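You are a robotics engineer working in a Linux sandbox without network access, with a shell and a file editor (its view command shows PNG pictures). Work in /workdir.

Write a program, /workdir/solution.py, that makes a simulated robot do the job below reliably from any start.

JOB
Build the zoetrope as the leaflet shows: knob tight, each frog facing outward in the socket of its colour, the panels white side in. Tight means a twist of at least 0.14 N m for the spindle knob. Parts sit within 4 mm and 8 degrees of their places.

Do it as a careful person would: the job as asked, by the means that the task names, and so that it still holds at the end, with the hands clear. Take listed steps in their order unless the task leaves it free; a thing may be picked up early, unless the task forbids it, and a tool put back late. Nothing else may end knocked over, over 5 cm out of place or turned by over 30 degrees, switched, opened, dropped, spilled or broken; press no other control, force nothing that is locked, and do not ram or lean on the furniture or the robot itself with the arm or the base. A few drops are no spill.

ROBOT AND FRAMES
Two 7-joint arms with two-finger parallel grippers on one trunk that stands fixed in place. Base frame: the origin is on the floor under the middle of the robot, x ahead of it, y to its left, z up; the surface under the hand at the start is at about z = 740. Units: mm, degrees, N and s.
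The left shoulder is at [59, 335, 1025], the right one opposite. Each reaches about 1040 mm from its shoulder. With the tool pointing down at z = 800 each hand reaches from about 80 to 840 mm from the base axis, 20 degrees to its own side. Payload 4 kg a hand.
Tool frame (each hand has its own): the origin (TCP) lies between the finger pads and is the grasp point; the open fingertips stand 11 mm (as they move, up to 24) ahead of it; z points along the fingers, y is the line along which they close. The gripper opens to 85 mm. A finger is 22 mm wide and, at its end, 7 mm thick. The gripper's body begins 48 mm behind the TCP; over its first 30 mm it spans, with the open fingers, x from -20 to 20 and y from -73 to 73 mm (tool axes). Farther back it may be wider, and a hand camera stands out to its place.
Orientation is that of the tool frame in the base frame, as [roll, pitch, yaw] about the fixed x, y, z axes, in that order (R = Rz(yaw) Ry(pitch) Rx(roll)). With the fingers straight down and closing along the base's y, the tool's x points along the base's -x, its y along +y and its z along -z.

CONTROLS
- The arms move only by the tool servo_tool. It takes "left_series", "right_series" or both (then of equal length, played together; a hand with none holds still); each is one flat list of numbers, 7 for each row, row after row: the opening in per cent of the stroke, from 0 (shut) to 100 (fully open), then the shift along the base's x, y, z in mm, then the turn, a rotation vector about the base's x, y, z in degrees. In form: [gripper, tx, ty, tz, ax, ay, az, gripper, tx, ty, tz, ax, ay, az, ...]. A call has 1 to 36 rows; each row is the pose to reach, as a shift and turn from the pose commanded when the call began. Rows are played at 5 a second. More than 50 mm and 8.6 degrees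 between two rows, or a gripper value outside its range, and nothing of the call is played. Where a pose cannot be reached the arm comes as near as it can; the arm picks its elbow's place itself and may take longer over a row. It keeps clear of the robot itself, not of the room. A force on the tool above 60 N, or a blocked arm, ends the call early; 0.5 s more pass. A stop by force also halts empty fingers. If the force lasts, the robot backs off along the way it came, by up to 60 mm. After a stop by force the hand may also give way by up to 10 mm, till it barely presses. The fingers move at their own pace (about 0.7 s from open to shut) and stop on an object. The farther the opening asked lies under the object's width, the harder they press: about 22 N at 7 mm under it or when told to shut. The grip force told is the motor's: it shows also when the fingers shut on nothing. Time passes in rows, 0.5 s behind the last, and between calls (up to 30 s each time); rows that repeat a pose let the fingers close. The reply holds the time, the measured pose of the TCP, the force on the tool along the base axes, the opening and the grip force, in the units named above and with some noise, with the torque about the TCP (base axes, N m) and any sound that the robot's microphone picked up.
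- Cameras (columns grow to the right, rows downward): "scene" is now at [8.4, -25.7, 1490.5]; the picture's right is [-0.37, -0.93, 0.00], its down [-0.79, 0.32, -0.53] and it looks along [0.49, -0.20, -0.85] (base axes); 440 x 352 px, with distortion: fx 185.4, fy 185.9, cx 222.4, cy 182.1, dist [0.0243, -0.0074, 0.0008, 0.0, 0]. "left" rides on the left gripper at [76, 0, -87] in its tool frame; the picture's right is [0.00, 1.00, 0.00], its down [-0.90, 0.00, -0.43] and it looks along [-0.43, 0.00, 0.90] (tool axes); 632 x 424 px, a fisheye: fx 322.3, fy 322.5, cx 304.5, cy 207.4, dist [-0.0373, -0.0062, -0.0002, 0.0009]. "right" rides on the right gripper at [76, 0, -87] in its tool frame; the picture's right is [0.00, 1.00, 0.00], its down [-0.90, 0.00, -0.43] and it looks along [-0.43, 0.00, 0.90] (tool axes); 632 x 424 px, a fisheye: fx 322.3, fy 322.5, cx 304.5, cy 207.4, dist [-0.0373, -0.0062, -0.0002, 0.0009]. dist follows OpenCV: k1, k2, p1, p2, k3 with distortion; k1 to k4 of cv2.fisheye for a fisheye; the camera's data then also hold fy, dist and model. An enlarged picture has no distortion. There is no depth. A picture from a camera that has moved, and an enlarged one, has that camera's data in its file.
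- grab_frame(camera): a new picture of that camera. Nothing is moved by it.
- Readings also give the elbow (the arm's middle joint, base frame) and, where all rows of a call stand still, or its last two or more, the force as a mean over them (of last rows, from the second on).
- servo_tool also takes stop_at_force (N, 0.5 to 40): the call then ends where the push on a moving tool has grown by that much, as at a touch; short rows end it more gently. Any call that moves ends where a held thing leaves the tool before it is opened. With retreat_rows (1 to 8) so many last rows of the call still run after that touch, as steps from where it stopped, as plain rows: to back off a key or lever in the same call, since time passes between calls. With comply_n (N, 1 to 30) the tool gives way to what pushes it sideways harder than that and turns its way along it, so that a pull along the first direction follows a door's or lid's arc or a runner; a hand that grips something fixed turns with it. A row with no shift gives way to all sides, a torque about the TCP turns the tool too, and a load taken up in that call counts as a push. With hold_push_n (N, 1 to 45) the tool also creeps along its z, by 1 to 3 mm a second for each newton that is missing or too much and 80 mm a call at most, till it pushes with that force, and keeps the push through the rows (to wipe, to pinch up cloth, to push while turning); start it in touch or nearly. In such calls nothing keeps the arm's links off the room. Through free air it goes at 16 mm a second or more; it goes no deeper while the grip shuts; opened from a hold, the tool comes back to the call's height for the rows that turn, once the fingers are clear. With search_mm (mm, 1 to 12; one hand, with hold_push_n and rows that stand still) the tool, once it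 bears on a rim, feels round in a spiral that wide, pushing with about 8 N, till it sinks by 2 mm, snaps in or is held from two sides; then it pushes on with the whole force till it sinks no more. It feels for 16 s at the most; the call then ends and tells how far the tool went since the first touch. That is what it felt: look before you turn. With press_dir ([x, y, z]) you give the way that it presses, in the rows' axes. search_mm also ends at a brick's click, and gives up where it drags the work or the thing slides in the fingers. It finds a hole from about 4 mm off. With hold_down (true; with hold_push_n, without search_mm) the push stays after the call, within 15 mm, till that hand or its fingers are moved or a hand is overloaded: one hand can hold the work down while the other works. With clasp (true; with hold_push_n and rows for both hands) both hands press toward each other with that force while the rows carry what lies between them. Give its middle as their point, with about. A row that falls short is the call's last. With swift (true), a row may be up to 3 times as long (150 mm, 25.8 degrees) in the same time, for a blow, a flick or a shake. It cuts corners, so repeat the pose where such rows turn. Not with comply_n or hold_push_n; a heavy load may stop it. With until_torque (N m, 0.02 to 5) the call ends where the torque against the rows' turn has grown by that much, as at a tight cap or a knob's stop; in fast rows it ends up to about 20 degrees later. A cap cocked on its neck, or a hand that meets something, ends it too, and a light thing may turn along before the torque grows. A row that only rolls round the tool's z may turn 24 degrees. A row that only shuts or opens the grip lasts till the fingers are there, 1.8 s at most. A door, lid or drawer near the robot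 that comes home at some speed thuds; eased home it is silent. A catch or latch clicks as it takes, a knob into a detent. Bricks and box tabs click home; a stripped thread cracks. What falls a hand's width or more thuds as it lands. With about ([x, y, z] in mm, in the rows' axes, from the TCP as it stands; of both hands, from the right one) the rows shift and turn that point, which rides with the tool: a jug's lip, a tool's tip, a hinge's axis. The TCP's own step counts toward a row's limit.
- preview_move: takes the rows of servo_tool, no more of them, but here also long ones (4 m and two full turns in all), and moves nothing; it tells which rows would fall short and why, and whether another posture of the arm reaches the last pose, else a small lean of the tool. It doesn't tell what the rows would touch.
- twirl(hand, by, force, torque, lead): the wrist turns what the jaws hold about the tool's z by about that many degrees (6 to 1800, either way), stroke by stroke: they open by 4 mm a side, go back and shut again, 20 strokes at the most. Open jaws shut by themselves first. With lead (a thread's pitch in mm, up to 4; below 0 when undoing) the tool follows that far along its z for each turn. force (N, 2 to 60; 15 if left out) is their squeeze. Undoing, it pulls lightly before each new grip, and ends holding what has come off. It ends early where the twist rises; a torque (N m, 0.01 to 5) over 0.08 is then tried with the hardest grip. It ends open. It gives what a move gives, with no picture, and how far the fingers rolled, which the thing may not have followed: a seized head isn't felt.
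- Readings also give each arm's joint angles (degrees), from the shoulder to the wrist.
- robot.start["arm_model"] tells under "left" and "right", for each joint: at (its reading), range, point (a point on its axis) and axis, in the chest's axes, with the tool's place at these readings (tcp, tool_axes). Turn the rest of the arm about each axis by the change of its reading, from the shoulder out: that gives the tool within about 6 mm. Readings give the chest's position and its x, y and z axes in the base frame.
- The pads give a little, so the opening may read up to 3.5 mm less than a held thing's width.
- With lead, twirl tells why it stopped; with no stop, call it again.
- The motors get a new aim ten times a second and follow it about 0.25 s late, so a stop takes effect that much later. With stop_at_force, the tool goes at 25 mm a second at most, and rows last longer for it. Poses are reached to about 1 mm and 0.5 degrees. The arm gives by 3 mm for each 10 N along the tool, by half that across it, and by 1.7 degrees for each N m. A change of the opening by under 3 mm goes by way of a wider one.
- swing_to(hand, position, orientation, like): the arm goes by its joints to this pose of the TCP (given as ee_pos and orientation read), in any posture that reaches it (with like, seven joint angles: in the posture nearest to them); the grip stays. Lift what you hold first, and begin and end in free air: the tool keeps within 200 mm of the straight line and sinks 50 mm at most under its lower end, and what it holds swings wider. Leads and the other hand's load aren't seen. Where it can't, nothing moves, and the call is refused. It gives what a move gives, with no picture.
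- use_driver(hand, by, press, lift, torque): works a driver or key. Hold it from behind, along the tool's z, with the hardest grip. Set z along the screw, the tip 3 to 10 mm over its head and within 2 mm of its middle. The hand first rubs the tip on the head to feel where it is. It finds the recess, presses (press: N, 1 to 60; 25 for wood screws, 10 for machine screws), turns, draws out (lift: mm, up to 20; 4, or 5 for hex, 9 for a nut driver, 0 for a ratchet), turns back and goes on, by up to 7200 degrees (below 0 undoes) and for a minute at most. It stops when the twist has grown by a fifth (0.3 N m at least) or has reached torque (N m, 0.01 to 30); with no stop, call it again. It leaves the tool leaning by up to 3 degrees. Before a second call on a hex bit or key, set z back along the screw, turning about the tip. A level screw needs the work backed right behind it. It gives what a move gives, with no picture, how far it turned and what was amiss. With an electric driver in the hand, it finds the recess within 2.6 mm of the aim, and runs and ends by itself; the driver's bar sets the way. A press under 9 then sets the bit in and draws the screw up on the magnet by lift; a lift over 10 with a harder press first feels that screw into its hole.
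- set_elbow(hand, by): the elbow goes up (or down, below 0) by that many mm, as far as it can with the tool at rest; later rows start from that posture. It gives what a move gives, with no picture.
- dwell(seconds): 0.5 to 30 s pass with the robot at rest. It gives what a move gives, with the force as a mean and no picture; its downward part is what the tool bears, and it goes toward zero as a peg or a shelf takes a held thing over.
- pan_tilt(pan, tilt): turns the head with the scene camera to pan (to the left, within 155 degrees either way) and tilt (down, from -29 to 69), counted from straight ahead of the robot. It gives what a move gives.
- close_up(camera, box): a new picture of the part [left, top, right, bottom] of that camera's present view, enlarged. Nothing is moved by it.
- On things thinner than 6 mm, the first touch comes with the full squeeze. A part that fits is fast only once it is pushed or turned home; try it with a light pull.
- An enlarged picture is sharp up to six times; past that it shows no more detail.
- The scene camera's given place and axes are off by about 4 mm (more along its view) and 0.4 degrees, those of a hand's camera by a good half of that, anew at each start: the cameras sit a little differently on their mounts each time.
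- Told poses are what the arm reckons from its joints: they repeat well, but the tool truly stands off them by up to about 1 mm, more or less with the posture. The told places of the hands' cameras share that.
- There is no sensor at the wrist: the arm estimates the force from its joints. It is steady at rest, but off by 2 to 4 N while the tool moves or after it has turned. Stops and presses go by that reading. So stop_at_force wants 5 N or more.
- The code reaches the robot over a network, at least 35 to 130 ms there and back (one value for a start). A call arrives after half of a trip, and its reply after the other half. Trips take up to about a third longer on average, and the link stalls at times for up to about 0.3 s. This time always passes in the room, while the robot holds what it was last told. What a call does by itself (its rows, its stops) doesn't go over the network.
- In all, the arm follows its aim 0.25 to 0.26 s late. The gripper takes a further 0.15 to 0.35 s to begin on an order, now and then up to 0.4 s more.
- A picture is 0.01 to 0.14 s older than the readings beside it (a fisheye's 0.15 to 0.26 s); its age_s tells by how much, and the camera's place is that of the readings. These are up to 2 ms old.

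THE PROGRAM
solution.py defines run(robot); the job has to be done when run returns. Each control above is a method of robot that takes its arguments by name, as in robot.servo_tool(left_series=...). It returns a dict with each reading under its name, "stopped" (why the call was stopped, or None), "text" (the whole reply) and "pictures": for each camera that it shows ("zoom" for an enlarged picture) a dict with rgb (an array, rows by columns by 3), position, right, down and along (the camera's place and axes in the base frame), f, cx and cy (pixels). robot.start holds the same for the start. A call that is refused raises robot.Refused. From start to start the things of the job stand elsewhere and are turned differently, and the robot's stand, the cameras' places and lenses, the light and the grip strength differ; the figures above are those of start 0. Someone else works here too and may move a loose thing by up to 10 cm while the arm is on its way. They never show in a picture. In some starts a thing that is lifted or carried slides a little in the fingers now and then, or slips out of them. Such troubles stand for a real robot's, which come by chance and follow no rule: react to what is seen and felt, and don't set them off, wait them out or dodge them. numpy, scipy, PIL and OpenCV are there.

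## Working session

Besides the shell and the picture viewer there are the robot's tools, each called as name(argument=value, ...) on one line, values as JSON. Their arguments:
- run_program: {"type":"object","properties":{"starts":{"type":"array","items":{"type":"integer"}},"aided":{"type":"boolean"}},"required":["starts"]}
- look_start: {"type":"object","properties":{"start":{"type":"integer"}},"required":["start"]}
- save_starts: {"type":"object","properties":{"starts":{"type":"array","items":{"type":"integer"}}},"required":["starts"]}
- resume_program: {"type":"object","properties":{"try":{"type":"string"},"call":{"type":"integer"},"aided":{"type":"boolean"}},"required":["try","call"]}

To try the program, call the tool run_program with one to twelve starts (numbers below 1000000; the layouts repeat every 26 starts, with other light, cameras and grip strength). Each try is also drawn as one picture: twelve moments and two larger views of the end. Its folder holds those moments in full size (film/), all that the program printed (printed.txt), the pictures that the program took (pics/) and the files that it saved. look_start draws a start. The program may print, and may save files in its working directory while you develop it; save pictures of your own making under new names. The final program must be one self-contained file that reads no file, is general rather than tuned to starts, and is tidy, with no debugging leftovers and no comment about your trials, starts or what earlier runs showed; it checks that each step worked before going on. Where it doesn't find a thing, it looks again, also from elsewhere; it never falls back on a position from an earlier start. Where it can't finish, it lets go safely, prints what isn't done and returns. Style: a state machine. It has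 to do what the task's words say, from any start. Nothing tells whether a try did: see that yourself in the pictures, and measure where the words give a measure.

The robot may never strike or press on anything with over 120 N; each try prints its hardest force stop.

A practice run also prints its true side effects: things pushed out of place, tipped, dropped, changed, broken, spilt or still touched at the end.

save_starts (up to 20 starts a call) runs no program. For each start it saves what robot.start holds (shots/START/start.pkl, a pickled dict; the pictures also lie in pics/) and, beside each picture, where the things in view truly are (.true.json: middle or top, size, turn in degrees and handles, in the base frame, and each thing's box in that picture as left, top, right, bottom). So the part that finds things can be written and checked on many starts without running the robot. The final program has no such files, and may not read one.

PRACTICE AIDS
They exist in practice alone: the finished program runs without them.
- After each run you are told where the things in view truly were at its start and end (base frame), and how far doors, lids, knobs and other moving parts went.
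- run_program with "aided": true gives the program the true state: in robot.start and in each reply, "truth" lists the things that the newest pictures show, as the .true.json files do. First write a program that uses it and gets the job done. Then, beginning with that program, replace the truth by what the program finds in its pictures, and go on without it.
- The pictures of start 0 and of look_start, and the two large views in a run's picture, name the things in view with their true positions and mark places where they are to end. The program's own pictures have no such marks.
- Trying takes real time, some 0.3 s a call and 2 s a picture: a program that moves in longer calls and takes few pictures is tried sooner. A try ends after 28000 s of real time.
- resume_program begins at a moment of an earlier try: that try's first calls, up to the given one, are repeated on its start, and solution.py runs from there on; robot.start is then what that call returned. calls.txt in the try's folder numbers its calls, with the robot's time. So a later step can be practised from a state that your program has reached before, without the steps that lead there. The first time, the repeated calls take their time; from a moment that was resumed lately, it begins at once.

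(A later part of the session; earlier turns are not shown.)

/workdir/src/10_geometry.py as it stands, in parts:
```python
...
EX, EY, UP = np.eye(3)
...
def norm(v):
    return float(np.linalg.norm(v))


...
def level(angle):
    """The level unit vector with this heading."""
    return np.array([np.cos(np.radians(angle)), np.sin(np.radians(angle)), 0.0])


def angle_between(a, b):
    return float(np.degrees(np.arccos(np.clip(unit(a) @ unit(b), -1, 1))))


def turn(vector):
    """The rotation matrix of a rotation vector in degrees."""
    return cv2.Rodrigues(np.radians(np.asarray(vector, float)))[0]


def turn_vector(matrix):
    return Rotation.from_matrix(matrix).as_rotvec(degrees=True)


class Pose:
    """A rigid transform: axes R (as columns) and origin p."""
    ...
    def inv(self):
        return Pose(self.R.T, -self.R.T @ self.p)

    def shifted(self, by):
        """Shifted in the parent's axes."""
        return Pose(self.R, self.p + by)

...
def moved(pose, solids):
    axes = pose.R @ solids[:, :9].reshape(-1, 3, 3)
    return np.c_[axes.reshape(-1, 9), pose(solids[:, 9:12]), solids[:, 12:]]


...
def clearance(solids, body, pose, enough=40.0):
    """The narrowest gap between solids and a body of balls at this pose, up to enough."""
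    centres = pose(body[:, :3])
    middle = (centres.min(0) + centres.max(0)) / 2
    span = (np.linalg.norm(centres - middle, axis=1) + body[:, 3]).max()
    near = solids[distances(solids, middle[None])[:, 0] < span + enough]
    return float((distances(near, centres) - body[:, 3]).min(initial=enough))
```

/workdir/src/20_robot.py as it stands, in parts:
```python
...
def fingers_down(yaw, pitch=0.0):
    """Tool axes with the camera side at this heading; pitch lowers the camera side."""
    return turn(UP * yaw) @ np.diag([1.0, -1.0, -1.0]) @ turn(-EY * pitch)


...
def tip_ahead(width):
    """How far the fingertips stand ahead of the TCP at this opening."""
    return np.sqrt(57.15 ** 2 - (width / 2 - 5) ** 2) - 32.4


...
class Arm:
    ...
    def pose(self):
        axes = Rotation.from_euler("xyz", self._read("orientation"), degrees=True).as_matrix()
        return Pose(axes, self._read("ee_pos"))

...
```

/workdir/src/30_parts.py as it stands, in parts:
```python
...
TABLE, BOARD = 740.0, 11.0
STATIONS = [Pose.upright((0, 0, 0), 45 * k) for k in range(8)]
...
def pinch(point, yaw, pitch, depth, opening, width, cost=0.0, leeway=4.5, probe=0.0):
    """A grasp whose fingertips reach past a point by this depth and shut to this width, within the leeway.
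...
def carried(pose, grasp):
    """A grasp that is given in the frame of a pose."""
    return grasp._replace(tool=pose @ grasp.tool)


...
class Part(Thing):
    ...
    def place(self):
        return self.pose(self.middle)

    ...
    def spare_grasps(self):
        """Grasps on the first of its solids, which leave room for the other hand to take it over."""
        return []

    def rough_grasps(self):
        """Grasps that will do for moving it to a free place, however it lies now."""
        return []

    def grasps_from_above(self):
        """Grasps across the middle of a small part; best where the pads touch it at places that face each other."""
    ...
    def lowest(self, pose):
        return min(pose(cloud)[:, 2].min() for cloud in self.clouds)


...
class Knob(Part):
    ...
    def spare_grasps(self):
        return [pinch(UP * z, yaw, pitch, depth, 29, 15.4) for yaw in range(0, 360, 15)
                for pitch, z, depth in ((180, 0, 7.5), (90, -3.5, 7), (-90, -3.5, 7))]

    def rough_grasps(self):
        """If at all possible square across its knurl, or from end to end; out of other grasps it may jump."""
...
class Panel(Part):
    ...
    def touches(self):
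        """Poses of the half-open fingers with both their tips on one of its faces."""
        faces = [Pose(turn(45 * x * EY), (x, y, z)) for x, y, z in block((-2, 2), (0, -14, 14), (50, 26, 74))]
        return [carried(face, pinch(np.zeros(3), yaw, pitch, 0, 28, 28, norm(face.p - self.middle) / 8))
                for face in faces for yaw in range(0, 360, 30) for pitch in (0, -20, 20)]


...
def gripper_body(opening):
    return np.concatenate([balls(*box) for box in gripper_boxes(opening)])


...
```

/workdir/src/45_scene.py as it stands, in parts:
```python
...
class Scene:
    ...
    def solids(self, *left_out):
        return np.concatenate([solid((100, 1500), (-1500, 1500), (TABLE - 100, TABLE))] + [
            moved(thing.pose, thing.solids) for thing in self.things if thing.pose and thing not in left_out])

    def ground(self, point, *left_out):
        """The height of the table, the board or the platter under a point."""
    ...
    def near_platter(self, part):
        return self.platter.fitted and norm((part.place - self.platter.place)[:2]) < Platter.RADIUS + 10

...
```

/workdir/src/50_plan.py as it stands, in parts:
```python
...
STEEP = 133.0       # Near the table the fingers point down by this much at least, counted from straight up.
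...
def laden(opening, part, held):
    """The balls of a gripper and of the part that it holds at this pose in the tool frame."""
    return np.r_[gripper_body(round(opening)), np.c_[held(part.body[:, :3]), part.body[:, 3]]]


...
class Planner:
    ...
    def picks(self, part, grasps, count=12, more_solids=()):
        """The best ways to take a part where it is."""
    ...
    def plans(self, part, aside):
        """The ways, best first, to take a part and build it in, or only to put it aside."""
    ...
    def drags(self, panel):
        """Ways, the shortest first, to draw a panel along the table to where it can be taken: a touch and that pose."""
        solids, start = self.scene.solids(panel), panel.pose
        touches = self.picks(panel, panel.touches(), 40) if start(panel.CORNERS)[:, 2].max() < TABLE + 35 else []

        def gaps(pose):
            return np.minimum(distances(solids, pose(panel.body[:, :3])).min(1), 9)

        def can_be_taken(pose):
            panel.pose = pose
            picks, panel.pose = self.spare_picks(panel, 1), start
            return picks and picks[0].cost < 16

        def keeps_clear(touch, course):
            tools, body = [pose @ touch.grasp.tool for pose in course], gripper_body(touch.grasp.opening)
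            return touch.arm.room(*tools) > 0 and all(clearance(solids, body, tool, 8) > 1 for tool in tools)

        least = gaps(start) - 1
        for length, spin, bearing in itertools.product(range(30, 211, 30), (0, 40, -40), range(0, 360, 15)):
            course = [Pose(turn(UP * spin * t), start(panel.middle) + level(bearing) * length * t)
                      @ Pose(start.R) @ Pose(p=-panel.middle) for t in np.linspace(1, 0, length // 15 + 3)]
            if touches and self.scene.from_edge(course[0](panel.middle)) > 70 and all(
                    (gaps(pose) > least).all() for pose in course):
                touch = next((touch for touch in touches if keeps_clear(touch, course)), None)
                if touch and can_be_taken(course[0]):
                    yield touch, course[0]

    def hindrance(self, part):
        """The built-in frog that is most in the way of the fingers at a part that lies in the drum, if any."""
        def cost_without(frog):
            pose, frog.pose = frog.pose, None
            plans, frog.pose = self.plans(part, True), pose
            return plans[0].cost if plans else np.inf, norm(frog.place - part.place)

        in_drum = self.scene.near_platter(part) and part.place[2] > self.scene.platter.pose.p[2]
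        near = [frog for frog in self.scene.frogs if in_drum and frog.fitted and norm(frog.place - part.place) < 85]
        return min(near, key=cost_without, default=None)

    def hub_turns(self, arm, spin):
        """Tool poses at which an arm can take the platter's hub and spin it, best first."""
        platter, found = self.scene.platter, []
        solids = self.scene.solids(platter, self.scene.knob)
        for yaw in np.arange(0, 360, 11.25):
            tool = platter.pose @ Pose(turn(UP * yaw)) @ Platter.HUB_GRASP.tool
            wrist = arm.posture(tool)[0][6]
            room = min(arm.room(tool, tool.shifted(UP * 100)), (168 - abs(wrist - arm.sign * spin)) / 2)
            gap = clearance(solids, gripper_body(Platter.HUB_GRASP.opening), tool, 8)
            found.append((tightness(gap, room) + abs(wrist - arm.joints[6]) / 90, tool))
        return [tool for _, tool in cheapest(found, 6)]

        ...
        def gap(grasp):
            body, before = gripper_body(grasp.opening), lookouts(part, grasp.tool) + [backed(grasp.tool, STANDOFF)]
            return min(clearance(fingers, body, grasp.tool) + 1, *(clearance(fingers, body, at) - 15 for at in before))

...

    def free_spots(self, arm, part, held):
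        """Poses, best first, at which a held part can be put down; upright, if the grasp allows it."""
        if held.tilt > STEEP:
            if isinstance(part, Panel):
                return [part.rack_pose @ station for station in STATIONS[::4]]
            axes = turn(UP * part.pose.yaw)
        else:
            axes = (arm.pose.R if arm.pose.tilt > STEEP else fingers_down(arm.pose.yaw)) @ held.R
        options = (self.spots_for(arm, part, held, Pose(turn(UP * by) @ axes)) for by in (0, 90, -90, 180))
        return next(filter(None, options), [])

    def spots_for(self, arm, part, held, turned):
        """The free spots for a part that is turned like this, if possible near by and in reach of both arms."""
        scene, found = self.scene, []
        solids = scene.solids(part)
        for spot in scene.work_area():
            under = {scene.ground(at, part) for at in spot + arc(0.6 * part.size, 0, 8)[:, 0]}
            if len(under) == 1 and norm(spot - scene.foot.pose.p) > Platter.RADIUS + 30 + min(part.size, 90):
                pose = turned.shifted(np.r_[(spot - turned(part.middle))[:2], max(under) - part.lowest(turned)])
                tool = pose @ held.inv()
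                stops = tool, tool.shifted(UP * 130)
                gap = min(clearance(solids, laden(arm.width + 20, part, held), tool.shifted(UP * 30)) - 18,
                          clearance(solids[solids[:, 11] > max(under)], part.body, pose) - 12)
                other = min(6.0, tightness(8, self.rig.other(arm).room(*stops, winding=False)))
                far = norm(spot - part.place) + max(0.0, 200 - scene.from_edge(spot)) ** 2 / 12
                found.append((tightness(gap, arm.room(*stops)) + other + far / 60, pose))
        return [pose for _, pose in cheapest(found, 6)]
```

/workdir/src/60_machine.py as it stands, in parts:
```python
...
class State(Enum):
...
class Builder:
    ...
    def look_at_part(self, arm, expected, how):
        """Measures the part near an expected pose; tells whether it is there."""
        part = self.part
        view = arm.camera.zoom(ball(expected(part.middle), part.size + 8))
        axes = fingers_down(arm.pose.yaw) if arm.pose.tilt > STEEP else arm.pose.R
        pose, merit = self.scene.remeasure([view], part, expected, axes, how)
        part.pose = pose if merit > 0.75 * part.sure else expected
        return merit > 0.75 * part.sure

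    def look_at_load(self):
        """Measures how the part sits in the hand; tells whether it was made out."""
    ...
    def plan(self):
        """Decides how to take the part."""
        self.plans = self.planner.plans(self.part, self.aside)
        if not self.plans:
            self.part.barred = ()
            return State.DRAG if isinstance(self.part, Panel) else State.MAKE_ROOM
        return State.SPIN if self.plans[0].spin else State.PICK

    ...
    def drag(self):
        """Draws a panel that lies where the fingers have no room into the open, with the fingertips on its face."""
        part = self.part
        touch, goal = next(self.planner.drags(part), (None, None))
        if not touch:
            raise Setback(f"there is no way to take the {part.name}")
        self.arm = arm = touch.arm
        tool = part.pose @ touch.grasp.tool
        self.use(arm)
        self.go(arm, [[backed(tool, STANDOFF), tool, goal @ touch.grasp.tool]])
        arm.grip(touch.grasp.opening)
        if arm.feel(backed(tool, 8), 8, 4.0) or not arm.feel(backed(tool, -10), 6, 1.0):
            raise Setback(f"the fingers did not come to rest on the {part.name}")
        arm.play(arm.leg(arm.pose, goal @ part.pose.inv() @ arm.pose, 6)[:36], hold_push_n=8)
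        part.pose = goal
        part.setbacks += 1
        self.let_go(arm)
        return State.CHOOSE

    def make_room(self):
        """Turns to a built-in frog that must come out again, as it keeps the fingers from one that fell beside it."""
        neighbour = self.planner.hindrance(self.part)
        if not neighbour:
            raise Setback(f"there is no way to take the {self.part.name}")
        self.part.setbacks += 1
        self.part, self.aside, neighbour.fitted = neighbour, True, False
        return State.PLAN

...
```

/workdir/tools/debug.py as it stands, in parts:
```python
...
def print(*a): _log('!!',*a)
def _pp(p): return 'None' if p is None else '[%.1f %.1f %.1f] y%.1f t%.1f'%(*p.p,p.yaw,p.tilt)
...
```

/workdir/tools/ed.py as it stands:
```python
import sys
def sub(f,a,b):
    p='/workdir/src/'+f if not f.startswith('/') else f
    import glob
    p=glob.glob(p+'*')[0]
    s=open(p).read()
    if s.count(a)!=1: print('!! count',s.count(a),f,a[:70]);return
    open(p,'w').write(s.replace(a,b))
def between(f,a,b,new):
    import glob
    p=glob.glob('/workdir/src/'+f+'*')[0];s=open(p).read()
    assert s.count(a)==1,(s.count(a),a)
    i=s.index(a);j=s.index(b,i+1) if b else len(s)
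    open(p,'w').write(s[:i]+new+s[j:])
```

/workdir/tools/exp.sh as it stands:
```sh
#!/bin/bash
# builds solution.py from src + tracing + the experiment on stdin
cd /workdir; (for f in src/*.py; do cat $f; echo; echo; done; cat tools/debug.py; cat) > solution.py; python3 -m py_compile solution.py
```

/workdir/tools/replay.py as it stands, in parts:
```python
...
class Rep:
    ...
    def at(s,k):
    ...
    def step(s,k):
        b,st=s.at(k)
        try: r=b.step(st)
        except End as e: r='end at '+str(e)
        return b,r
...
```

View /workdir/pics/a.png

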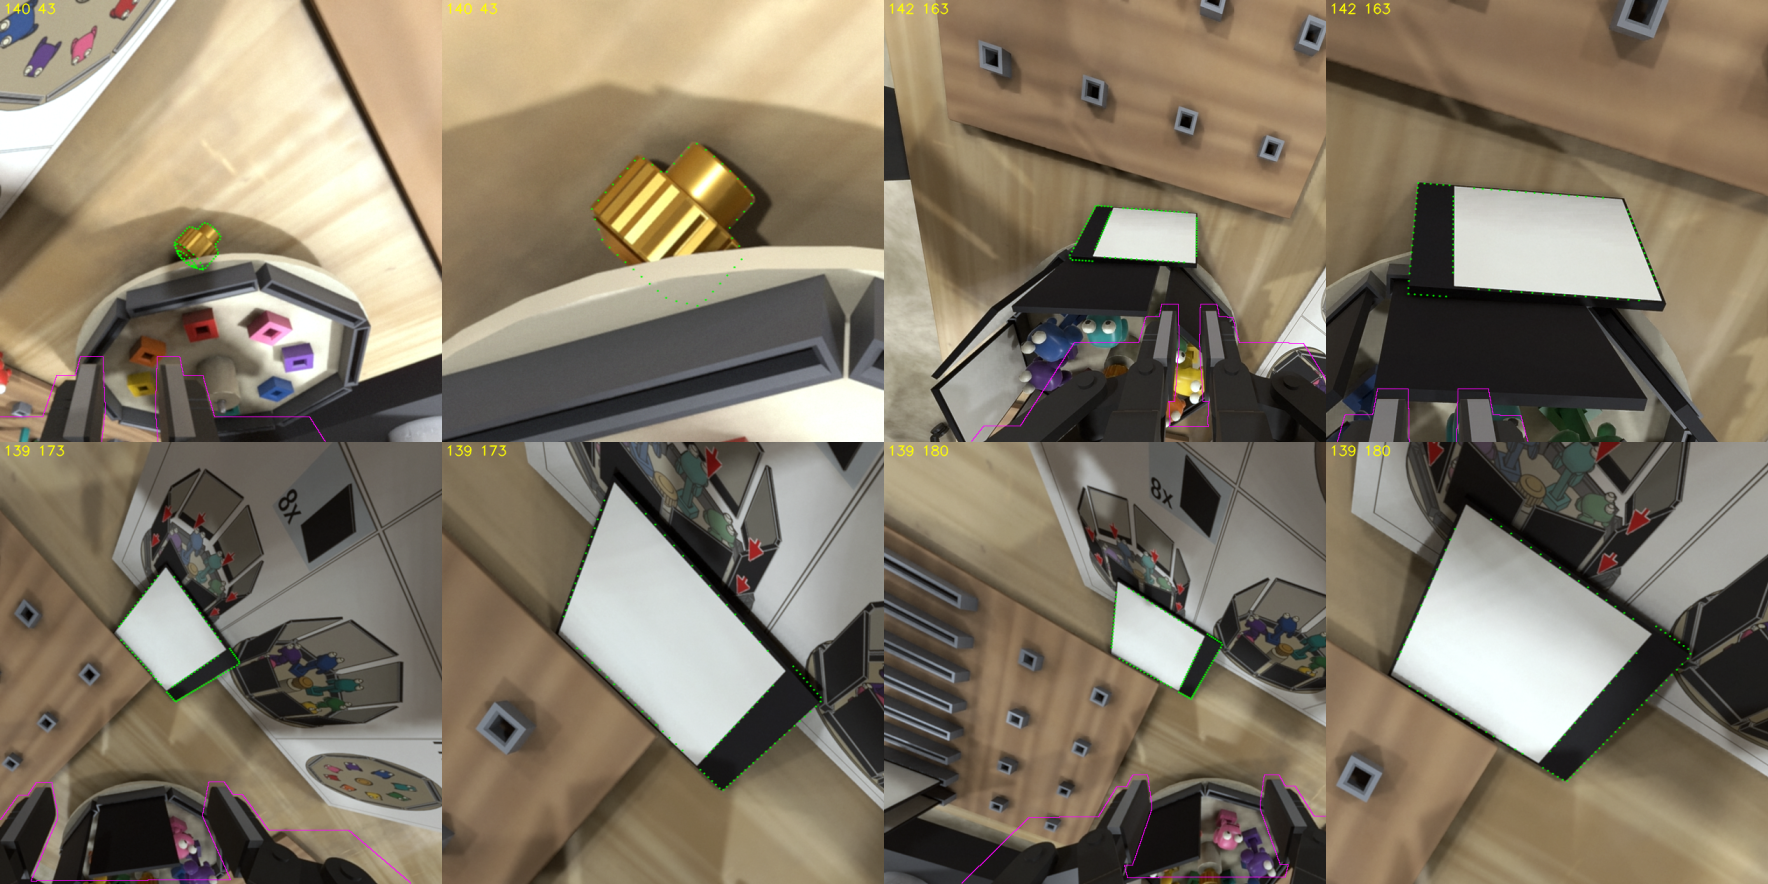

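```bash
cd /workdir/tools; cat > /tmp/e.py <<'E'
from ed import *
between('60','''        self.plans = self.planner.plans(self.part, self.aside)
        if not self.plans:''','''        return State.SPIN if self.plans[0].spin''','''        part = self.part
        self.plans = self.planner.plans(part, self.aside)
        if not self.plans:
            part.barred = ()
            return State.DRAG if isinstance(part, Panel) else State.MAKE_ROOM
        if isinstance(part, Panel) and len(part.fumbles) > 1 and any(self.planner.drags(part)):
            return State.DRAG
''')
sub('60','''        part.pose = goal
        part.setbacks += 1
''','''        part.pose, part.fumbles = goal, ()
        part.setbacks += 1
''')
sub('60','"""Turns to a built-in frog that must come out again, as it keeps the fingers from one that fell beside it."""','"""Turns to a built-in part that must come out again, as it keeps the fingers from one that fell beside it."""')
sub('50','''        touches = self.picks(panel, panel.touches(), 40) if start(panel.CORNERS)[:, 2].max() < TABLE + 35 else []
''','''        on_table = panel.lowest(start) < TABLE + BOARD + 15 and abs(start.R[2, 0]) > 0.3
        touches = self.picks(panel, panel.touches(), 40) if on_table else []
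''')
between('50','''    def hindrance(self, part):''','''    def hub_turns''','''    def hindrance(self, part):
        """The built-in part, if any, that most keeps the fingers from a frog in the drum or from the knob under it."""
        def cost_without(frog):
            pose, frog.pose = frog.pose, None
            plans, frog.pose = self.plans(part, True), pose
            return plans[0].cost if plans else np.inf, norm(frog.place - part.place)

        scene = self.scene
        if not scene.near_platter(part):
            return None
        if part.place[2] < scene.platter.pose.p[2]:
            return scene.platter if part is scene.knob else None
        near = [frog for frog in scene.frogs if frog.fitted and norm(frog.place - part.place) < 85]
        return min(near, key=cost_without, default=None)

''')
sub('30','for face in faces for yaw in range(0, 360, 30) for pitch in (0, -20, 20)]','for face in faces for yaw in range(0, 360, 30) for pitch in (0, -20, 20, -35, 35)]')
E
PYTHONPATH=$PYTHONPATH:. python3 /tmp/e.py; cat > /tmp/e.py <<'E'
from replay import *; import lib; from lib import _pp,_U; lib._log=lambda *a:None
import time
for s,ks in ((142,[159,164]),(139,[174,181,202,209])):
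    R=Rep(30,s)
    for k in ks:
        b,st=R.at(k);p=b.part;t=time.time()
        d=next(b.planner.drags(p),None)
        print(s,k,st.name,'slope %.0f'%angle_between(UP,p.pose.R[:,0]),'place',p.place,'normal',p.pose.R[:,0].round(2),'%.1fs'%(time.time()-t))
        if d:
            tool=p.pose@d[0].grasp.tool
            print('   ',d[0].arm.side,'cost %.1f'%d[0].cost,'tool',_pp(tool),'z',tool.R[:,2].round(2),'tip in panel',d[0].grasp.tool((0,0,tip_ahead(28))),'shift',d[1](p.middle)-p.place,'turn',turn_vector(d[1].R@p.pose.R.T))
b,st=Rep(30,140).at(39); s=b.step(st); print(s); s=b.step(s); print(s,b.part.name); s=b.step(s); print(s,[(round(p.cost,1),p.arm.side,p.way.name) for p in b.plans[:3]])
E
PYTHONPATH=$PYTHONPATH:. python3 /tmp/e.py; cat res.sh
```

```text
142 159 PLAN slope 68 place [576.3  39.2 776. ] normal [-0.2  0.9  0.4] 1.4s
    left cost 16.7 tool [580.0 55.9 795.2] y-51.3 t140.2 z [-0.2 -0.6 -0.8] tip in panel [ 2.  0. 50.] shift [-150.    0.    0.] turn [-0.  0. -0.]
142 164 PLAN slope 68 place [575.8  39.5 776. ] normal [-0.2  0.9  0.4] 1.5s
    left cost 17.2 tool [579.4 56.2 795.2] y-51.3 t140.1 z [-0.2 -0.6 -0.8] tip in panel [ 2.  0. 50.] shift [-150.    0.    0.] turn [-0. -0. -0.]
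139 174 PLAN slope 35 place [682.8  82.1 764.1] normal [-0.6  0.   0.8] 1.2s
    right cost 1.3 tool [675.4 82.4 788.9] y-0.2 t164.8 z [ 0.3 -0.  -1. ] tip in panel [ 2.  0. 50.] shift [  0. -30.   0.] turn [-0.  0. -0.]
139 181 PLAN slope 31 place [684.1  82.7 761.5] normal [-0.5 -0.   0.8] 5.1s
139 202 PLAN slope 32 place [684.1  82.8 762.1] normal [-0.5 -0.   0.8] 0.9s
    right cost 1.4 tool [677.3 78.8 786.8] y-27.2 t163.0 z [ 0.2  0.2 -1. ] tip in panel [ 2.  0. 50.] shift [  0. -30.   0.] turn [-0. -0. -0.]
139 209 PLAN slope 30 place [684.5  83.9 761.4] normal [-0.5  0.   0.9] 0.8s
    right cost 1.3 tool [678.5 80.0 786.4] y-26.7 t164.8 z [ 0.2  0.2 -1. ] tip in panel [ 2.  0. 50.] shift [  0. -30.   0.] turn [0. 0. 0.]
State.MAKE_ROOM
State.PLAN platter
State.PICK [(np.float64(31.4), 'right', 'ASIDE'), (np.float64(31.4), 'right', 'ASIDE'), (np.float64(31.4), 'right', 'ASIDE')]
#!/bin/bash
# res.sh RUN START SNAP [seconds] : debug build that resumes at a snapshot and stops when that part is fitted
cd /workdir/tools; python3 - "$@" <<'P' | ./exp.sh
import pickle,sys
D=pickle.load(open('/workdir/runs/%03d_start%d/rec.pkl'%(int(sys.argv[1]),int(sys.argv[2])),'rb'));s=D['snaps'][int(sys.argv[3])]
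t=max(x[2].get('time',0) for x in D['rec'][:s[1]+1] if isinstance(x[2],dict))
print('_RESUME=%r'%(s,));print('_TMAX=%d'%(t+int((sys.argv+[400])[4])))
print('_STOP=lambda b,st:any(p.fitted for p in b.scene.parts if p.name==%r)'%s[2]['part'])
print('call',s[1],s[0],s[2]['part'],t,file=sys.stderr)
P
```

```bash
cd /workdir/tools; cat > /tmp/e.py <<'E'
from ed import *
between('30','''        pinches = [pinch((0, self.HALF''','''        found = [grasp for grasp in across + pinches''','''        pinches = [pinch(level(yaw) * side * self.HALF + UP * z, yaw, side * pitch, depth, 22, 4, 20 - depth, 2)
                   for yaw in (90, 270) for side in (-1, 1)
                   for z, pitch, depth in ((65, 90, 20), (65, 90, 12), (100, 45, 20))]
''')
E
PYTHONPATH=$PYTHONPATH:. python3 /tmp/e.py; cat > /tmp/e.py <<'E'
from replay import *; import lib; from lib import _pp,_U; lib._log=lambda *a:None
import time
for s,ks in ((142,[159,164]),(139,[174,181,202,209])):
    R=Rep(30,s)
    for k in ks:
        b,st=R.at(k);p=b.part;t=time.time();sc=b.scene
        print(s,k,[(round(q.cost,1),q.arm.side,q.way.name,q.grasp.width) for q in b.planner.plans(p,False)[:4]],[x.name for x in sc.panels if x.fitted])
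        if k==159:
          for g in p.spare_grasps():
            tool=p.pose@g.tool
            if g.width==4 and tool.tilt>STEEP: print('  ',g.tool.p,round(tool.tilt),{t.name:round(c,1) for t in sc.things if t is not p and t.pose for c in [clearance(moved(t.pose,t.solids),gripper_body(g.opening),tool,8)] if c<4})
E
PYTHONPATH=$PYTHONPATH:. python3 /tmp/e.py
```

```text
142 159 [] ['panel 4', 'panel 5', 'panel 6', 'panel 7', 'panel 8']
   [ 0.  42.7 65. ] 158 {'platter': -5.3, 'green frog': -9.3, 'teal frog': -0.9, 'panel 5': -8.4, 'panel 8': -4.8}
   [ 0.  50.7 65. ] 158 {'platter': 1.2, 'green frog': -8.8, 'teal frog': -0.6, 'panel 5': -6.7, 'panel 8': -3.0}
   [ 0.  42.7 65. ] 158 {'platter': -5.3, 'green frog': -9.3, 'teal frog': -0.9, 'panel 5': -8.4, 'panel 8': -4.8}
   [ 0.  50.7 65. ] 158 {'platter': 1.2, 'green frog': -8.8, 'teal frog': -0.6, 'panel 5': -6.7, 'panel 8': -3.0}
   [-0.  42.7 35. ] 158 {'platter': -6.1, 'teal frog': -16.9, 'panel 5': -8.0}
   [-0.  50.7 35. ] 158 {'platter': 1.1, 'teal frog': -15.6, 'panel 5': -6.7}
   [-0.  42.7 35. ] 158 {'platter': -6.1, 'teal frog': -16.9, 'panel 5': -8.0}
   [-0.  50.7 35. ] 158 {'platter': 1.1, 'teal frog': -15.6, 'panel 5': -6.7}
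142 164 [] ['panel 4', 'panel 5', 'panel 6', 'panel 7', 'panel 8']
139 174 [(47.6, 'right', 'HANDED', 76.0), (49.1, 'right', 'HANDED', 76.0)] ['panel 4', 'panel 5', 'panel 6', 'panel 7', 'panel 8']
139 181 [] ['panel 4', 'panel 5', 'panel 6', 'panel 7', 'panel 8']
139 202 [(47.3, 'right', 'HANDED', 76.0), (48.8, 'right', 'HANDED', 76.0), (np.float64(49.7), 'right', 'HANDED', 76.0), (np.float64(50.0), 'left', 'HANDED', 76.0)] ['panel 1', 'panel 2', 'panel 4', 'panel 5', 'panel 6', 'panel 7', 'panel 8']
139 209 [(46.4, 'right', 'HANDED', 76.0), (47.8, 'right', 'HANDED', 76.0), (np.float64(47.8), 'right', 'HANDED', 76.0), (np.float64(48.9), 'left', 'HANDED', 76.0)] ['panel 1', 'panel 2', 'panel 4', 'panel 5', 'panel 6', 'panel 7', 'panel 8']
```

```bash
cd /workdir/tools; cat > /tmp/e.py <<'E'
from ed import *
between('30','''        pinches = [pinch(level(yaw)''','''        found = [grasp for grasp in across + pinches''','''        pinches = [pinch(level(yaw) * side * self.HALF + UP * z, yaw, side * pitch, 20, 22, 4, 0, 2)
                   for yaw in (90, 270) for side in (-1, 1) for z, pitch in ((65, 90), (100, 45))]
''')
E
PYTHONPATH=$PYTHONPATH:. python3 /tmp/e.py; grep -n 'def level' -A3 ../src/10*; ./res.sh 30 140 39 700
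```

```text
25:def level(angle):
26-    """The level unit vector with this heading."""
27-    return np.array([np.cos(np.radians(angle)), np.sin(np.radians(angle)), 0.0])
28-
call 238 PLAN knob 391.5
```

resume_program(try="030_start140", call=238, aided=true)

```text
start 140: the program ran to its end; ended at 1074 s after 306 calls; force stops 0; side effects: none; picture: runs/031_start140/film.png
truly, at the start (base frame, mm): zoetrope foot middle [441.0, -246.0, 781.0], turned 88.0 degrees; zoetrope platter middle [483.0, -642.0, 771.0], turned 63.0 degrees; hopping frog middle [562.0, -76.0, 761.0], turned -113.0 degrees; drum panel middle [322.0, 160.0, 801.0], turned -90.0 degrees; hopping frog middle [340.0, 248.0, 767.0], turned -58.0 degrees; drum panel middle [360.0, 160.0, 801.0], turned -90.0 degrees; hopping frog middle [504.0, 237.0, 773.0], turned -77.0 degrees; drum panel middle [398.0, 160.0, 801.0], turned -90.0 degrees; hopping frog middle [436.0, -109.0, 777.0], turned -139.0 degrees; drum panel middle [436.0, 160.0, 801.0], turned -90.0 degrees; hopping frog middle [309.0, -202.0, 779.0], turned -179.0 degrees; drum panel middle [474.0, 160.0, 801.0], turned -90.0 degrees; hopping frog middle [329.0, -25.0, 787.0], turned 151.0 degrees; drum panel middle [512.0, 160.0, 801.0], turned -90.0 degrees; hopping frog middle [358.0, 47.0, 781.0], turned 7.0 degrees; drum panel middle [550.0, 160.0, 801.0], turned -90.0 degrees
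truly, at the end (base frame, mm): zoetrope foot middle [441.0, -247.0, 781.0], turned 88.0 degrees; zoetrope platter middle [441.0, -246.0, 792.0], turned 64.0 degrees; hopping frog middle [562.0, -76.0, 761.0], turned -113.0 degrees; drum panel middle [322.0, 160.0, 801.0], turned -90.0 degrees; hopping frog middle [340.0, 248.0, 767.0], turned -58.0 degrees; drum panel middle [360.0, 160.0, 801.0], turned -90.0 degrees; hopping frog middle [504.0, 237.0, 773.0], turned -77.0 degrees; drum panel middle [398.0, 160.0, 801.0], turned -90.0 degrees; hopping frog middle [455.0, -22.0, 788.0], turned -139.0 degrees; drum panel middle [436.0, 160.0, 801.0], turned -90.0 degrees; hopping frog middle [454.0, 37.0, 790.0], turned -179.0 degrees; drum panel middle [474.0, 160.0, 801.0], turned -90.0 degrees; hopping frog middle [329.0, -25.0, 787.0], turned 151.0 degrees; drum panel middle [512.0, 160.0, 801.0], turned -90.0 degrees; hopping frog middle [358.0, 47.0, 781.0], turned 7.0 degrees; drum panel middle [550.0, 160.0, 801.0], turned -90.0 degrees
2 fitted set_:knob
```

```bash
cd /workdir; grep -E '^(==|!!)' runs/031_start140/trace.txt | cut -c1-140; cd tools; ./res.sh 30 142 159 500
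```

```text
== 0 PLAN knob right t0 w4 [535.2 -315.6 744.4] y160.9 t52.2 m0.66 
== 1 MAKE_ROOM knob right t0 w9 [535.2 -315.6 744.4] y160.9 t52.2 m0.66 
== 2 PLAN platter right t0 w9 [440.8 -247.0 772.3] y-25.7 t0.0 m0.74 
== 3 PICK platter right t0 w9 [440.8 -247.0 772.3] y-25.7 t0.0 m0.74 c31.4 stNone spin0.0
== 4 SET_ASIDE platter right t412.4 w21 [441.2 -247.2 771.8] y-25.8 t0.3 m0.74 
== 5 CHOOSE platter right t428.2 w34 [453.2 -501.2 751.1] y-26.0 t0.1 m0.74 
== 6 LOCATE knob right t428.2 w35 [535.2 -315.6 744.4] y160.9 t52.2 m0.66 
== 7 PLAN knob right t433.2 w41 [537.0 -317.7 746.3] y165.1 t56.0 m0.89 
== 8 PICK knob right t433.2 w43 [537.0 -317.7 746.3] y165.1 t56.0 m0.89 c49.7 stNone spin0.0
== 9 SET_ASIDE knob right t450.2 w52 [537.5 -317.7 746.4] y165.6 t56.1 m0.89 
== 10 CHOOSE knob right t464.7 w62 [570.9 -395.1 746.4] y165.6 t56.0 m0.89 
== 11 LOCATE platter right t464.7 w62 [453.2 -501.2 751.1] y-26.0 t0.1 m0.74 
== 12 CHOOSE platter right t468.7 w67 [453.2 -501.2 751.1] y-26.0 t0.1 m0.74 
== 13 LOCATE knob right t468.7 w68 [570.9 -395.1 746.4] y165.6 t56.0 m0.89 
== 14 PLAN knob right t474.9 w75 [571.7 -395.3 746.4] y174.3 t56.6 m0.89 
== 15 PICK knob right t474.9 w76 [571.7 -395.3 746.4] y174.3 t56.6 m0.89 c44.7 stNone spin0.0
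== 16 SET_ASIDE knob right t490.7 w85 [571.5 -395.6 746.4] y174.3 t56.6 m0.89 
== 17 CHOOSE knob right t504.6 w93 [570.8 -395.3 746.1] y174.2 t56.6 m0.89 
== 18 LOCATE knob right t504.6 w95 [570.8 -395.3 746.1] y174.2 t56.6 m0.89 
== 19 PLAN knob right t509.9 w101 [571.4 -395.1 746.3] y174.3 t55.9 m0.89 
== 20 PICK knob right t509.9 w102 [571.4 -395.1 746.3] y174.3 t55.9 m0.89 c44.7 stNone spin0.0
== 21 SET_ASIDE knob right t525.1 w111 [571.6 -395.3 746.3] y174.5 t55.9 m0.89 
== 22 CHOOSE knob right t538.8 w119 [571.2 -394.4 746.3] y174.2 t55.9 m0.89 
== 23 LOCATE knob right t538.8 w120 [571.2 -394.4 746.3] y174.2 t55.9 m0.89 
== 24 PLAN knob right t543.7 w127 [572.7 -394.4 746.3] y165.5 t55.5 m0.87 
== 25 PICK knob right t543.7 w128 [572.7 -394.4 746.3] y165.5 t55.5 m0.87 c44.3 stNone spin0.0
== 26 SET_ASIDE knob right t559.5 w136 [572.1 -394.2 746.3] y165.8 t55.5 m0.87 
== 27 CHOOSE knob right t573.2 w145 [571.4 -394.9 746.2] y165.8 t55.5 m0.87 
== 28 LOCATE knob right t573.2 w146 [571.4 -394.9 746.2] y165.8 t55.5 m0.87 
== 29 PLAN knob right t578.4 w153 [572.6 -395.3 746.4] y174.2 t57.3 m0.85 
== 30 PICK knob right t578.4 w154 [572.6 -395.3 746.4] y174.2 t57.3 m0.85 c44.1 stNone spin0.0
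== 31 SET_ASIDE knob right t594.3 w162 [572.0 -395.5 746.4] y174.1 t57.2 m0.85 
!! set_aside: the right arm stopped in row 8 (right hand): the held thing left the tool; the commanded pose is now the measured one
== 32 RECOVER knob right t597.3 w164 [571.8 -395.5 766.6] y173.9 t57.2 m0.85 
== 33 SEARCH knob right t599.3 w165 None m0.00 
== 34 CHOOSE knob right t649.5 w223 [569.2 -339.3 766.0] y-0.0 t180.0 m0.83 
== 35 LOCATE platter right t649.5 w223 [453.2 -501.2 751.1] y-26.0 t0.1 m0.74 
== 36 PLAN platter right t663.1 w242 [452.8 -500.7 751.7] y-26.0 t0.3 m0.74 
== 37 PICK platter right t663.1 w242 [452.8 -500.7 751.7] y-26.0 t0.3 m0.74 c0.5 stNone spin0.0
== 38 CARRY platter right t685.8 w254 [453.2 -500.9 751.1] y-26.0 t0.4 m0.74 
== 39 INSERT platter right t699.1 w271 [440.2 -246.2 835.2] y-25.7 t0.3 m0.74 c0.0 stNone spin0.0
== 40 RELEASE platter right t707.0 w277 [441.3 -247.2 771.6] y-25.9 t0.3 m0.74 
== 41 CHOOSE platter right t711.4 w280 [441.6 -246.8 771.8] y-26.0 t0.0 m0.74 
== 42 LOCATE knob right t711.4 w280 [569.2 -339.3 766.0] y-0.0 t180.0 m0.83 
== 43 PLAN knob right t715.6 w286 [570.9 -340.3 766.0] y-0.0 t180.0 m0.82 
== 44 PICK knob right t715.6 w286 [570.9 -340.3 766.0] y-0.0 t180.0 m0.82 c36.0 stNone spin0.0
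== 45 OFFER knob right t729.7 w294 [570.4 -340.3 766.0] y-0.0 t180.0 m0.82 
== 46 TAKE_OVER knob right t743.5 w310 [471.3 1.7 980.0] y1.4 t88.5 m0.82 
== 47 SET_ASIDE knob left t758.3 w321 [471.1 1.8 979.9] y1.4 t88.5 m0.82 
== 48 CHOOSE knob left t785.1 w342 [593.6 -121.9 741.9] y91.5 t0.2 m0.82 
== 49 LOCATE knob right t785.1 w343 [593.6 -121.9 741.9] y91.5 t0.2 m0.82 
== 50 PLAN knob right t801.7 w355 [594.5 -121.4 739.6] y-0.0 t0.0 m0.70 
== 51 PICK knob right t801.7 w355 [594.5 -121.4 739.6] y-0.0 t0.0 m0.70 c3.4 stNone spin0.0
== 52 CARRY knob right t828.9 w368 [593.7 -121.3 739.6] y-0.0 t0.0 m0.70 
== 53 INSERT knob right t839.2 w383 [440.8 -245.4 835.9] y1.4 t0.6 m0.70 c0.0 stNone spin0.0
== 54 TIGHTEN knob right t843.6 w386 [440.7 -246.6 819.4] y1.9 t0.1 m0.70 
== 55 RELEASE knob right t1070.1 w545 [440.8 -246.8 813.2] y-0.1 t0.2 m0.70 
== 56 CHOOSE knob right t1072.0 w550 [441.2 -246.3 813.3] y3.6 t0.0 m0.70 
call 769 PLAN panel 1 1425.7
```

```bash
cd /workdir/tools; cat > /tmp/e.py <<'E'
from ed import *
between('30','''    def rough_grasps(self):
        """If at all possible''','\n\nclass Frog','''    def rough_grasps(self):
        """Best square across its knurl and steep enough to stand it up; out of a slanting grasp it may jump."""
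        across = [(Pose(turn(UP * yaw), self.middle), 27.8) for yaw in range(0, 360, 15)]
        lengthwise = [(Pose(turn(EX * side), UP * self.HEIGHT / 2), self.HEIGHT) for side in (-90, 90)]
        square = [carried(frame, pinch(np.zeros(3), 0, pitch, depth, width + play, width, 15 - depth - play / 3))
                  for frame, width in across + lengthwise
                  for pitch, depth, play in itertools.product(range(0, 360, 15), (10, 6, 3), (14, 7))]
        return ([grasp._replace(cost=grasp.cost + 8 * (grasp.tool.tilt < 145)) for grasp in square]
                + [grasp._replace(cost=grasp.cost + 28) for grasp in self.grasps_from_above()])
''')
E
PYTHONPATH=$PYTHONPATH:. python3 /tmp/e.py; cat > /tmp/e.py <<'E'
from replay import *; import lib; from lib import _pp,_U; lib._log=lambda *a:None
import time
b,st=Rep(30,140).at(39); k=b.part; sc=b.scene
for xy in ((571,-395),(600,-100),(330,-450),(330,-100)):
  for yaw in (0,90,180,270):
    R=Pose(turn(UP*yaw)@turn(EX*56)); k.pose=R.shifted((*xy,sc.ground((*xy,740))-k.lowest(R))); t=time.time()
    pl=b.planner.plans(k,False)
    if not pl: print(xy,yaw,'none'); continue
    p=pl[0]; tool=k.pose@p.grasp.tool; held=p.grasp.tool.inv()
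    b.rig.reading[p.arm.side+'_ee_pos']=tool.p+UP*20; b.rig.reading[p.arm.side+'_orientation']=Rotation.from_matrix(tool.R).as_euler('xyz',degrees=True)
    sp=b.planner.free_spots(p.arm,k,held)
    print(xy,yaw,round(p.cost,1),p.arm.side,p.way.name,p.grasp.width,'world tilt %.0f own %.0f'%(tool.tilt,held.tilt),len(sp),sp and _pp(sp[0]),sp and round(clearance(sc.solids(k),gripper_body(28),sp[0]@p.grasp.tool),1),sp and round(tool.gap(sp[0]@p.grasp.tool)[1]),'%.1fs'%(time.time()-t))
E
PYTHONPATH=$PYTHONPATH:. python3 /tmp/e.py
```

```text
(571, -395) 0 58.9 right ASIDE 27.8 world tilt 146 own 90 6 [432.5 -427.3 757.3] y0.0 t56.0 5.7 0 2.7s
(571, -395) 90 56.5 right ASIDE 27.8 world tilt 167 own 120 6 [579.5 -141.3 746.3] y90.0 t56.0 5.3 0 2.4s
(571, -395) 180 47.2 right ASIDE 27.8 world tilt 154 own 150 6 [572.7 -381.3 739.6] y180.0 t0.0 3.1 56 2.3s
(571, -395) 270 56.5 right ASIDE 27.8 world tilt 167 own 120 6 [606.9 -141.3 746.3] y-90.0 t56.0 5.3 0 2.7s
(600, -100) 0 47.2 right ASIDE 27.8 world tilt 154 own 150 6 [593.2 -141.3 739.6] y0.0 t0.0 3.1 56 2.5s
(600, -100) 90 52.4 right ASIDE 27.8 world tilt 176 own 120 6 [579.5 -141.3 746.3] y90.0 t56.0 5.0 0 2.6s
(600, -100) 180 75.9 right ASIDE 27 world tilt 180 own 124 6 [593.3 -135.0 746.3] y-180.0 t56.0 5.6 0 3.3s
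(600, -100) 270 62.1 right ASIDE 27.8 world tilt 154 own 120 6 [547.2 18.8 757.3] y-90.0 t56.0 4.5 0 2.8s
(330, -450) 0 47.2 right ASIDE 27.8 world tilt 154 own 150 6 [432.5 -441.0 750.6] y0.0 t0.0 3.1 56 2.3s
(330, -450) 90 47.2 right ASIDE 27.8 world tilt 154 own 150 6 [452.2 -601.0 750.6] y90.0 t0.0 3.1 56 2.4s
(330, -450) 180 49.2 left ASIDE 27.8 world tilt 154 own 150 1 [333.3 -100.8 739.6] y180.0 t0.0 1.8 56 2.2s
(330, -450) 270 51.9 right ASIDE 27.8 world tilt 176 own 120 6 [466.2 -441.0 757.3] y-90.0 t56.0 5.0 0 2.5s
(330, -100) 0 51.3 left ASIDE 27.8 world tilt 152 own 150 6 [593.3 -121.3 739.6] y0.0 t0.0 5.9 56 2.3s
(330, -100) 90 49.6 left ASIDE 27.8 world tilt 154 own 150 1 [373.4 -40.8 750.6] y90.0 t0.0 -15.0 56 2.3s
(330, -100) 180 51.6 left ASIDE 27.8 world tilt 176 own 120 1 [333.3 -114.4 746.3] y-180.0 t56.0 5.0 0 2.6s
(330, -100) 270 47.9 left ASIDE 27.8 world tilt 154 own 150 1 [373.4 -40.8 750.6] y-90.0 t0.0 3.2 56 2.4s
```

```bash
cd /workdir/tools; cat > /tmp/f.py <<'E'
from ed import *
between('50','''    def free_spots(self, arm, part, held):''','''    def spots_for''','''    def free_spots(self, arm, part, held):
        """Poses, best first, at which a held part can be put down: upright if the grasp allows it, else turned anew."""
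        if held.tilt > STEEP:
            if isinstance(part, Panel):
                return [part.rack_pose @ station for station in STATIONS[::4]]
            axes = turn(UP * part.pose.yaw)
        else:
            axes = turn(UP * 90) @ (arm.pose.R if arm.pose.tilt > STEEP else fingers_down(arm.pose.yaw)) @ held.R
        options = (self.spots_for(arm, part, held, Pose(turn(UP * by) @ axes)) for by in (0, 90, -90, 180))
        return next(filter(None, options), [])

''')
sub('50','''                gap = min(clearance(solids, laden(arm.width + 20, part, held), tool.shifted(UP * 30)) - 18,
                          clearance(solids[solids[:, 11] > max(under)], part.body, pose) - 12)
''','''                load, higher = laden(arm.width + 20, part, held), solids[solids[:, 11] > max(under)]
                gap = min(clearance(solids, load, tool.shifted(UP * 30)) - 18, clearance(higher, load, tool),
                          clearance(higher, part.body, pose) - 12)
''')
E
PYTHONPATH=$PYTHONPATH:. python3 /tmp/f.py; PYTHONPATH=$PYTHONPATH:. python3 /tmp/e.py; grep -n 'def solid' -A8 ../src/10*;  grep -n 'def clearance' -A12 ../src/10*
```

```text
(571, -395) 0 58.9 right ASIDE 27.8 world tilt 146 own 90 6 [538.6 -561.2 757.3] y90.0 t56.0 5.7 90 2.6s
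(571, -395) 90 56.5 right ASIDE 27.8 world tilt 167 own 120 6 [593.2 -155.0 746.3] y-180.0 t56.0 5.3 90 2.4s
(571, -395) 180 47.2 right ASIDE 27.8 world tilt 154 own 150 6 [572.7 -381.3 739.6] y180.0 t0.0 3.1 56 2.5s
(571, -395) 270 56.5 right ASIDE 27.8 world tilt 167 own 120 6 [593.2 -127.6 746.3] y-0.0 t56.0 5.3 90 2.4s
(600, -100) 0 47.2 right ASIDE 27.8 world tilt 154 own 150 6 [593.2 -141.3 739.6] y0.0 t0.0 3.1 56 2.3s
(600, -100) 90 52.4 right ASIDE 27.8 world tilt 176 own 120 6 [593.2 -155.0 746.3] y-180.0 t56.0 5.0 90 2.4s
(600, -100) 180 75.9 right ASIDE 27 world tilt 180 own 124 6 [606.4 -341.3 746.3] y-90.0 t56.0 5.6 90 2.9s
(600, -100) 270 62.1 right ASIDE 27.8 world tilt 154 own 120 6 [552.5 -427.6 757.3] y-0.0 t56.0 4.4 90 2.5s
(330, -450) 0 47.2 right ASIDE 27.8 world tilt 154 own 150 6 [432.5 -441.0 750.6] y0.0 t0.0 3.1 56 2.3s
(330, -450) 90 47.2 right ASIDE 27.8 world tilt 154 own 150 6 [452.2 -601.0 750.6] y90.0 t0.0 3.1 56 2.5s
(330, -450) 180 49.2 left ASIDE 27.8 world tilt 154 own 150 1 [333.3 -100.8 739.6] y180.0 t0.0 1.8 56 2.3s
(330, -450) 270 51.9 right ASIDE 27.8 world tilt 176 own 120 6 [452.5 -427.3 757.3] y-0.0 t56.0 5.0 90 2.7s
(330, -100) 0 51.3 left ASIDE 27.8 world tilt 152 own 150 6 [593.3 -121.3 739.6] y0.0 t0.0 5.9 56 2.6s
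(330, -100) 90 49.6 left ASIDE 27.8 world tilt 154 own 150 1 [333.3 -100.8 739.6] y180.0 t0.0 3.1 103 3.6s
(330, -100) 180 51.6 left ASIDE 27.8 world tilt 176 own 120 3 [527.2 18.8 757.3] y-90.0 t56.0 5.1 90 2.6s
(330, -100) 270 47.9 left ASIDE 27.8 world tilt 154 own 150 1 [373.4 -40.8 750.6] y-90.0 t0.0 3.2 56 2.3s
426:def solid(xs, ys, zs, rounding=0.0, frame=Pose()):
427-    """A box with rounded upright edges, as one row: axes, middle, half sizes, rounding."""
428-    spans = np.array([xs, ys, zs], float)
429-    return np.r_[frame.R.ravel(), frame(spans.mean(1)), np.ptp(spans, axis=1) / 2, rounding][None]
430-
431-
432-def post(radius, low, high):
433-    return solid((-radius, radius), (-radius, radius), (low, high), radius)
434-
463:def clearance(solids, body, pose, enough=40.0):
464-    """The narrowest gap between solids and a body of balls at this pose, up to enough."""
465-    centres = pose(body[:, :3])
466-    middle = (centres.min(0) + centres.max(0)) / 2
467-    span = (np.linalg.norm(centres - middle, axis=1) + body[:, 3]).max()
468-    near = solids[distances(solids, middle[None])[:, 0] < span + enough]
469-    return float((distances(near, centres) - body[:, 3]).min(initial=enough))
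```

```bash
cd /workdir/tools; ./res.sh 30 142 159 500
```

```text
call 769 PLAN panel 1 1425.7
```

resume_program(try="030_start142", call=769, aided=true)

```text
start 142: the program ran to its end; ended at 1926 s after 173 calls; force stops 0; side effects: zoe frog teal is still touched; picture: runs/032_start142/film.png
truly, at the start (base frame, mm): zoetrope foot middle [585.0, -85.0, 781.0], turned -106.0 degrees; zoetrope platter middle [532.0, -429.0, 771.0], turned 59.0 degrees; drum panel middle [422.0, 310.0, 801.0], turned -90.0 degrees; hopping frog middle [449.0, 403.0, 767.0], turned 60.0 degrees; drum panel middle [460.0, 310.0, 801.0], turned -90.0 degrees; hopping frog middle [431.0, 50.0, 773.0], turned -96.0 degrees; drum panel middle [498.0, 310.0, 801.0], turned -90.0 degrees; hopping frog middle [731.0, 273.0, 777.0], turned -116.0 degrees; drum panel middle [536.0, 310.0, 801.0], turned -90.0 degrees; hopping frog middle [546.0, 80.0, 779.0], turned -174.0 degrees; drum panel middle [574.0, 310.0, 801.0], turned -90.0 degrees; hopping frog middle [560.0, 407.0, 776.0], turned 125.0 degrees; drum panel middle [612.0, 310.0, 801.0], turned -90.0 degrees; hopping frog middle [726.0, 183.0, 770.0], turned 99.0 degrees; drum panel middle [650.0, 310.0, 801.0], turned -90.0 degrees; hopping frog middle [381.0, 220.0, 764.0], turned -161.0 degrees
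truly, at the end (base frame, mm): zoetrope platter middle [585.0, -85.0, 792.0], turned 10.0 degrees; hopping frog middle [569.0, -417.0, 764.0], turned 139.0 degrees; drum panel middle [551.0, 78.0, 753.0], turned 109.0 degrees; hopping frog middle [640.0, -124.0, 805.0], turned 55.0 degrees; drum panel middle [460.0, 310.0, 801.0], turned -90.0 degrees; hopping frog middle [651.0, -74.0, 811.0], turned 100.0 degrees; drum panel middle [498.0, 310.0, 801.0], turned -90.0 degrees; hopping frog middle [601.0, 204.0, 766.0], turned 12.0 degrees; drum panel middle [536.0, 310.0, 801.0], turned -90.0 degrees; hopping frog middle [576.0, -292.0, 811.0], turned -170.0 degrees; drum panel middle [562.0, 17.0, 835.0], turned -170.0 degrees; hopping frog middle [532.0, -48.0, 814.0], turned -126.0 degrees; drum panel middle [427.0, -1.0, 742.0], turned -122.0 degrees; hopping frog middle [521.0, -96.0, 808.0], turned -80.0 degrees; drum panel middle [650.0, 310.0, 801.0], turned -90.0 degrees; hopping frog middle [548.0, -139.0, 802.0], turned -35.0 degrees
7 fitted drag:p1 loca:p1 loca:red loca:green TIMEOUT
```

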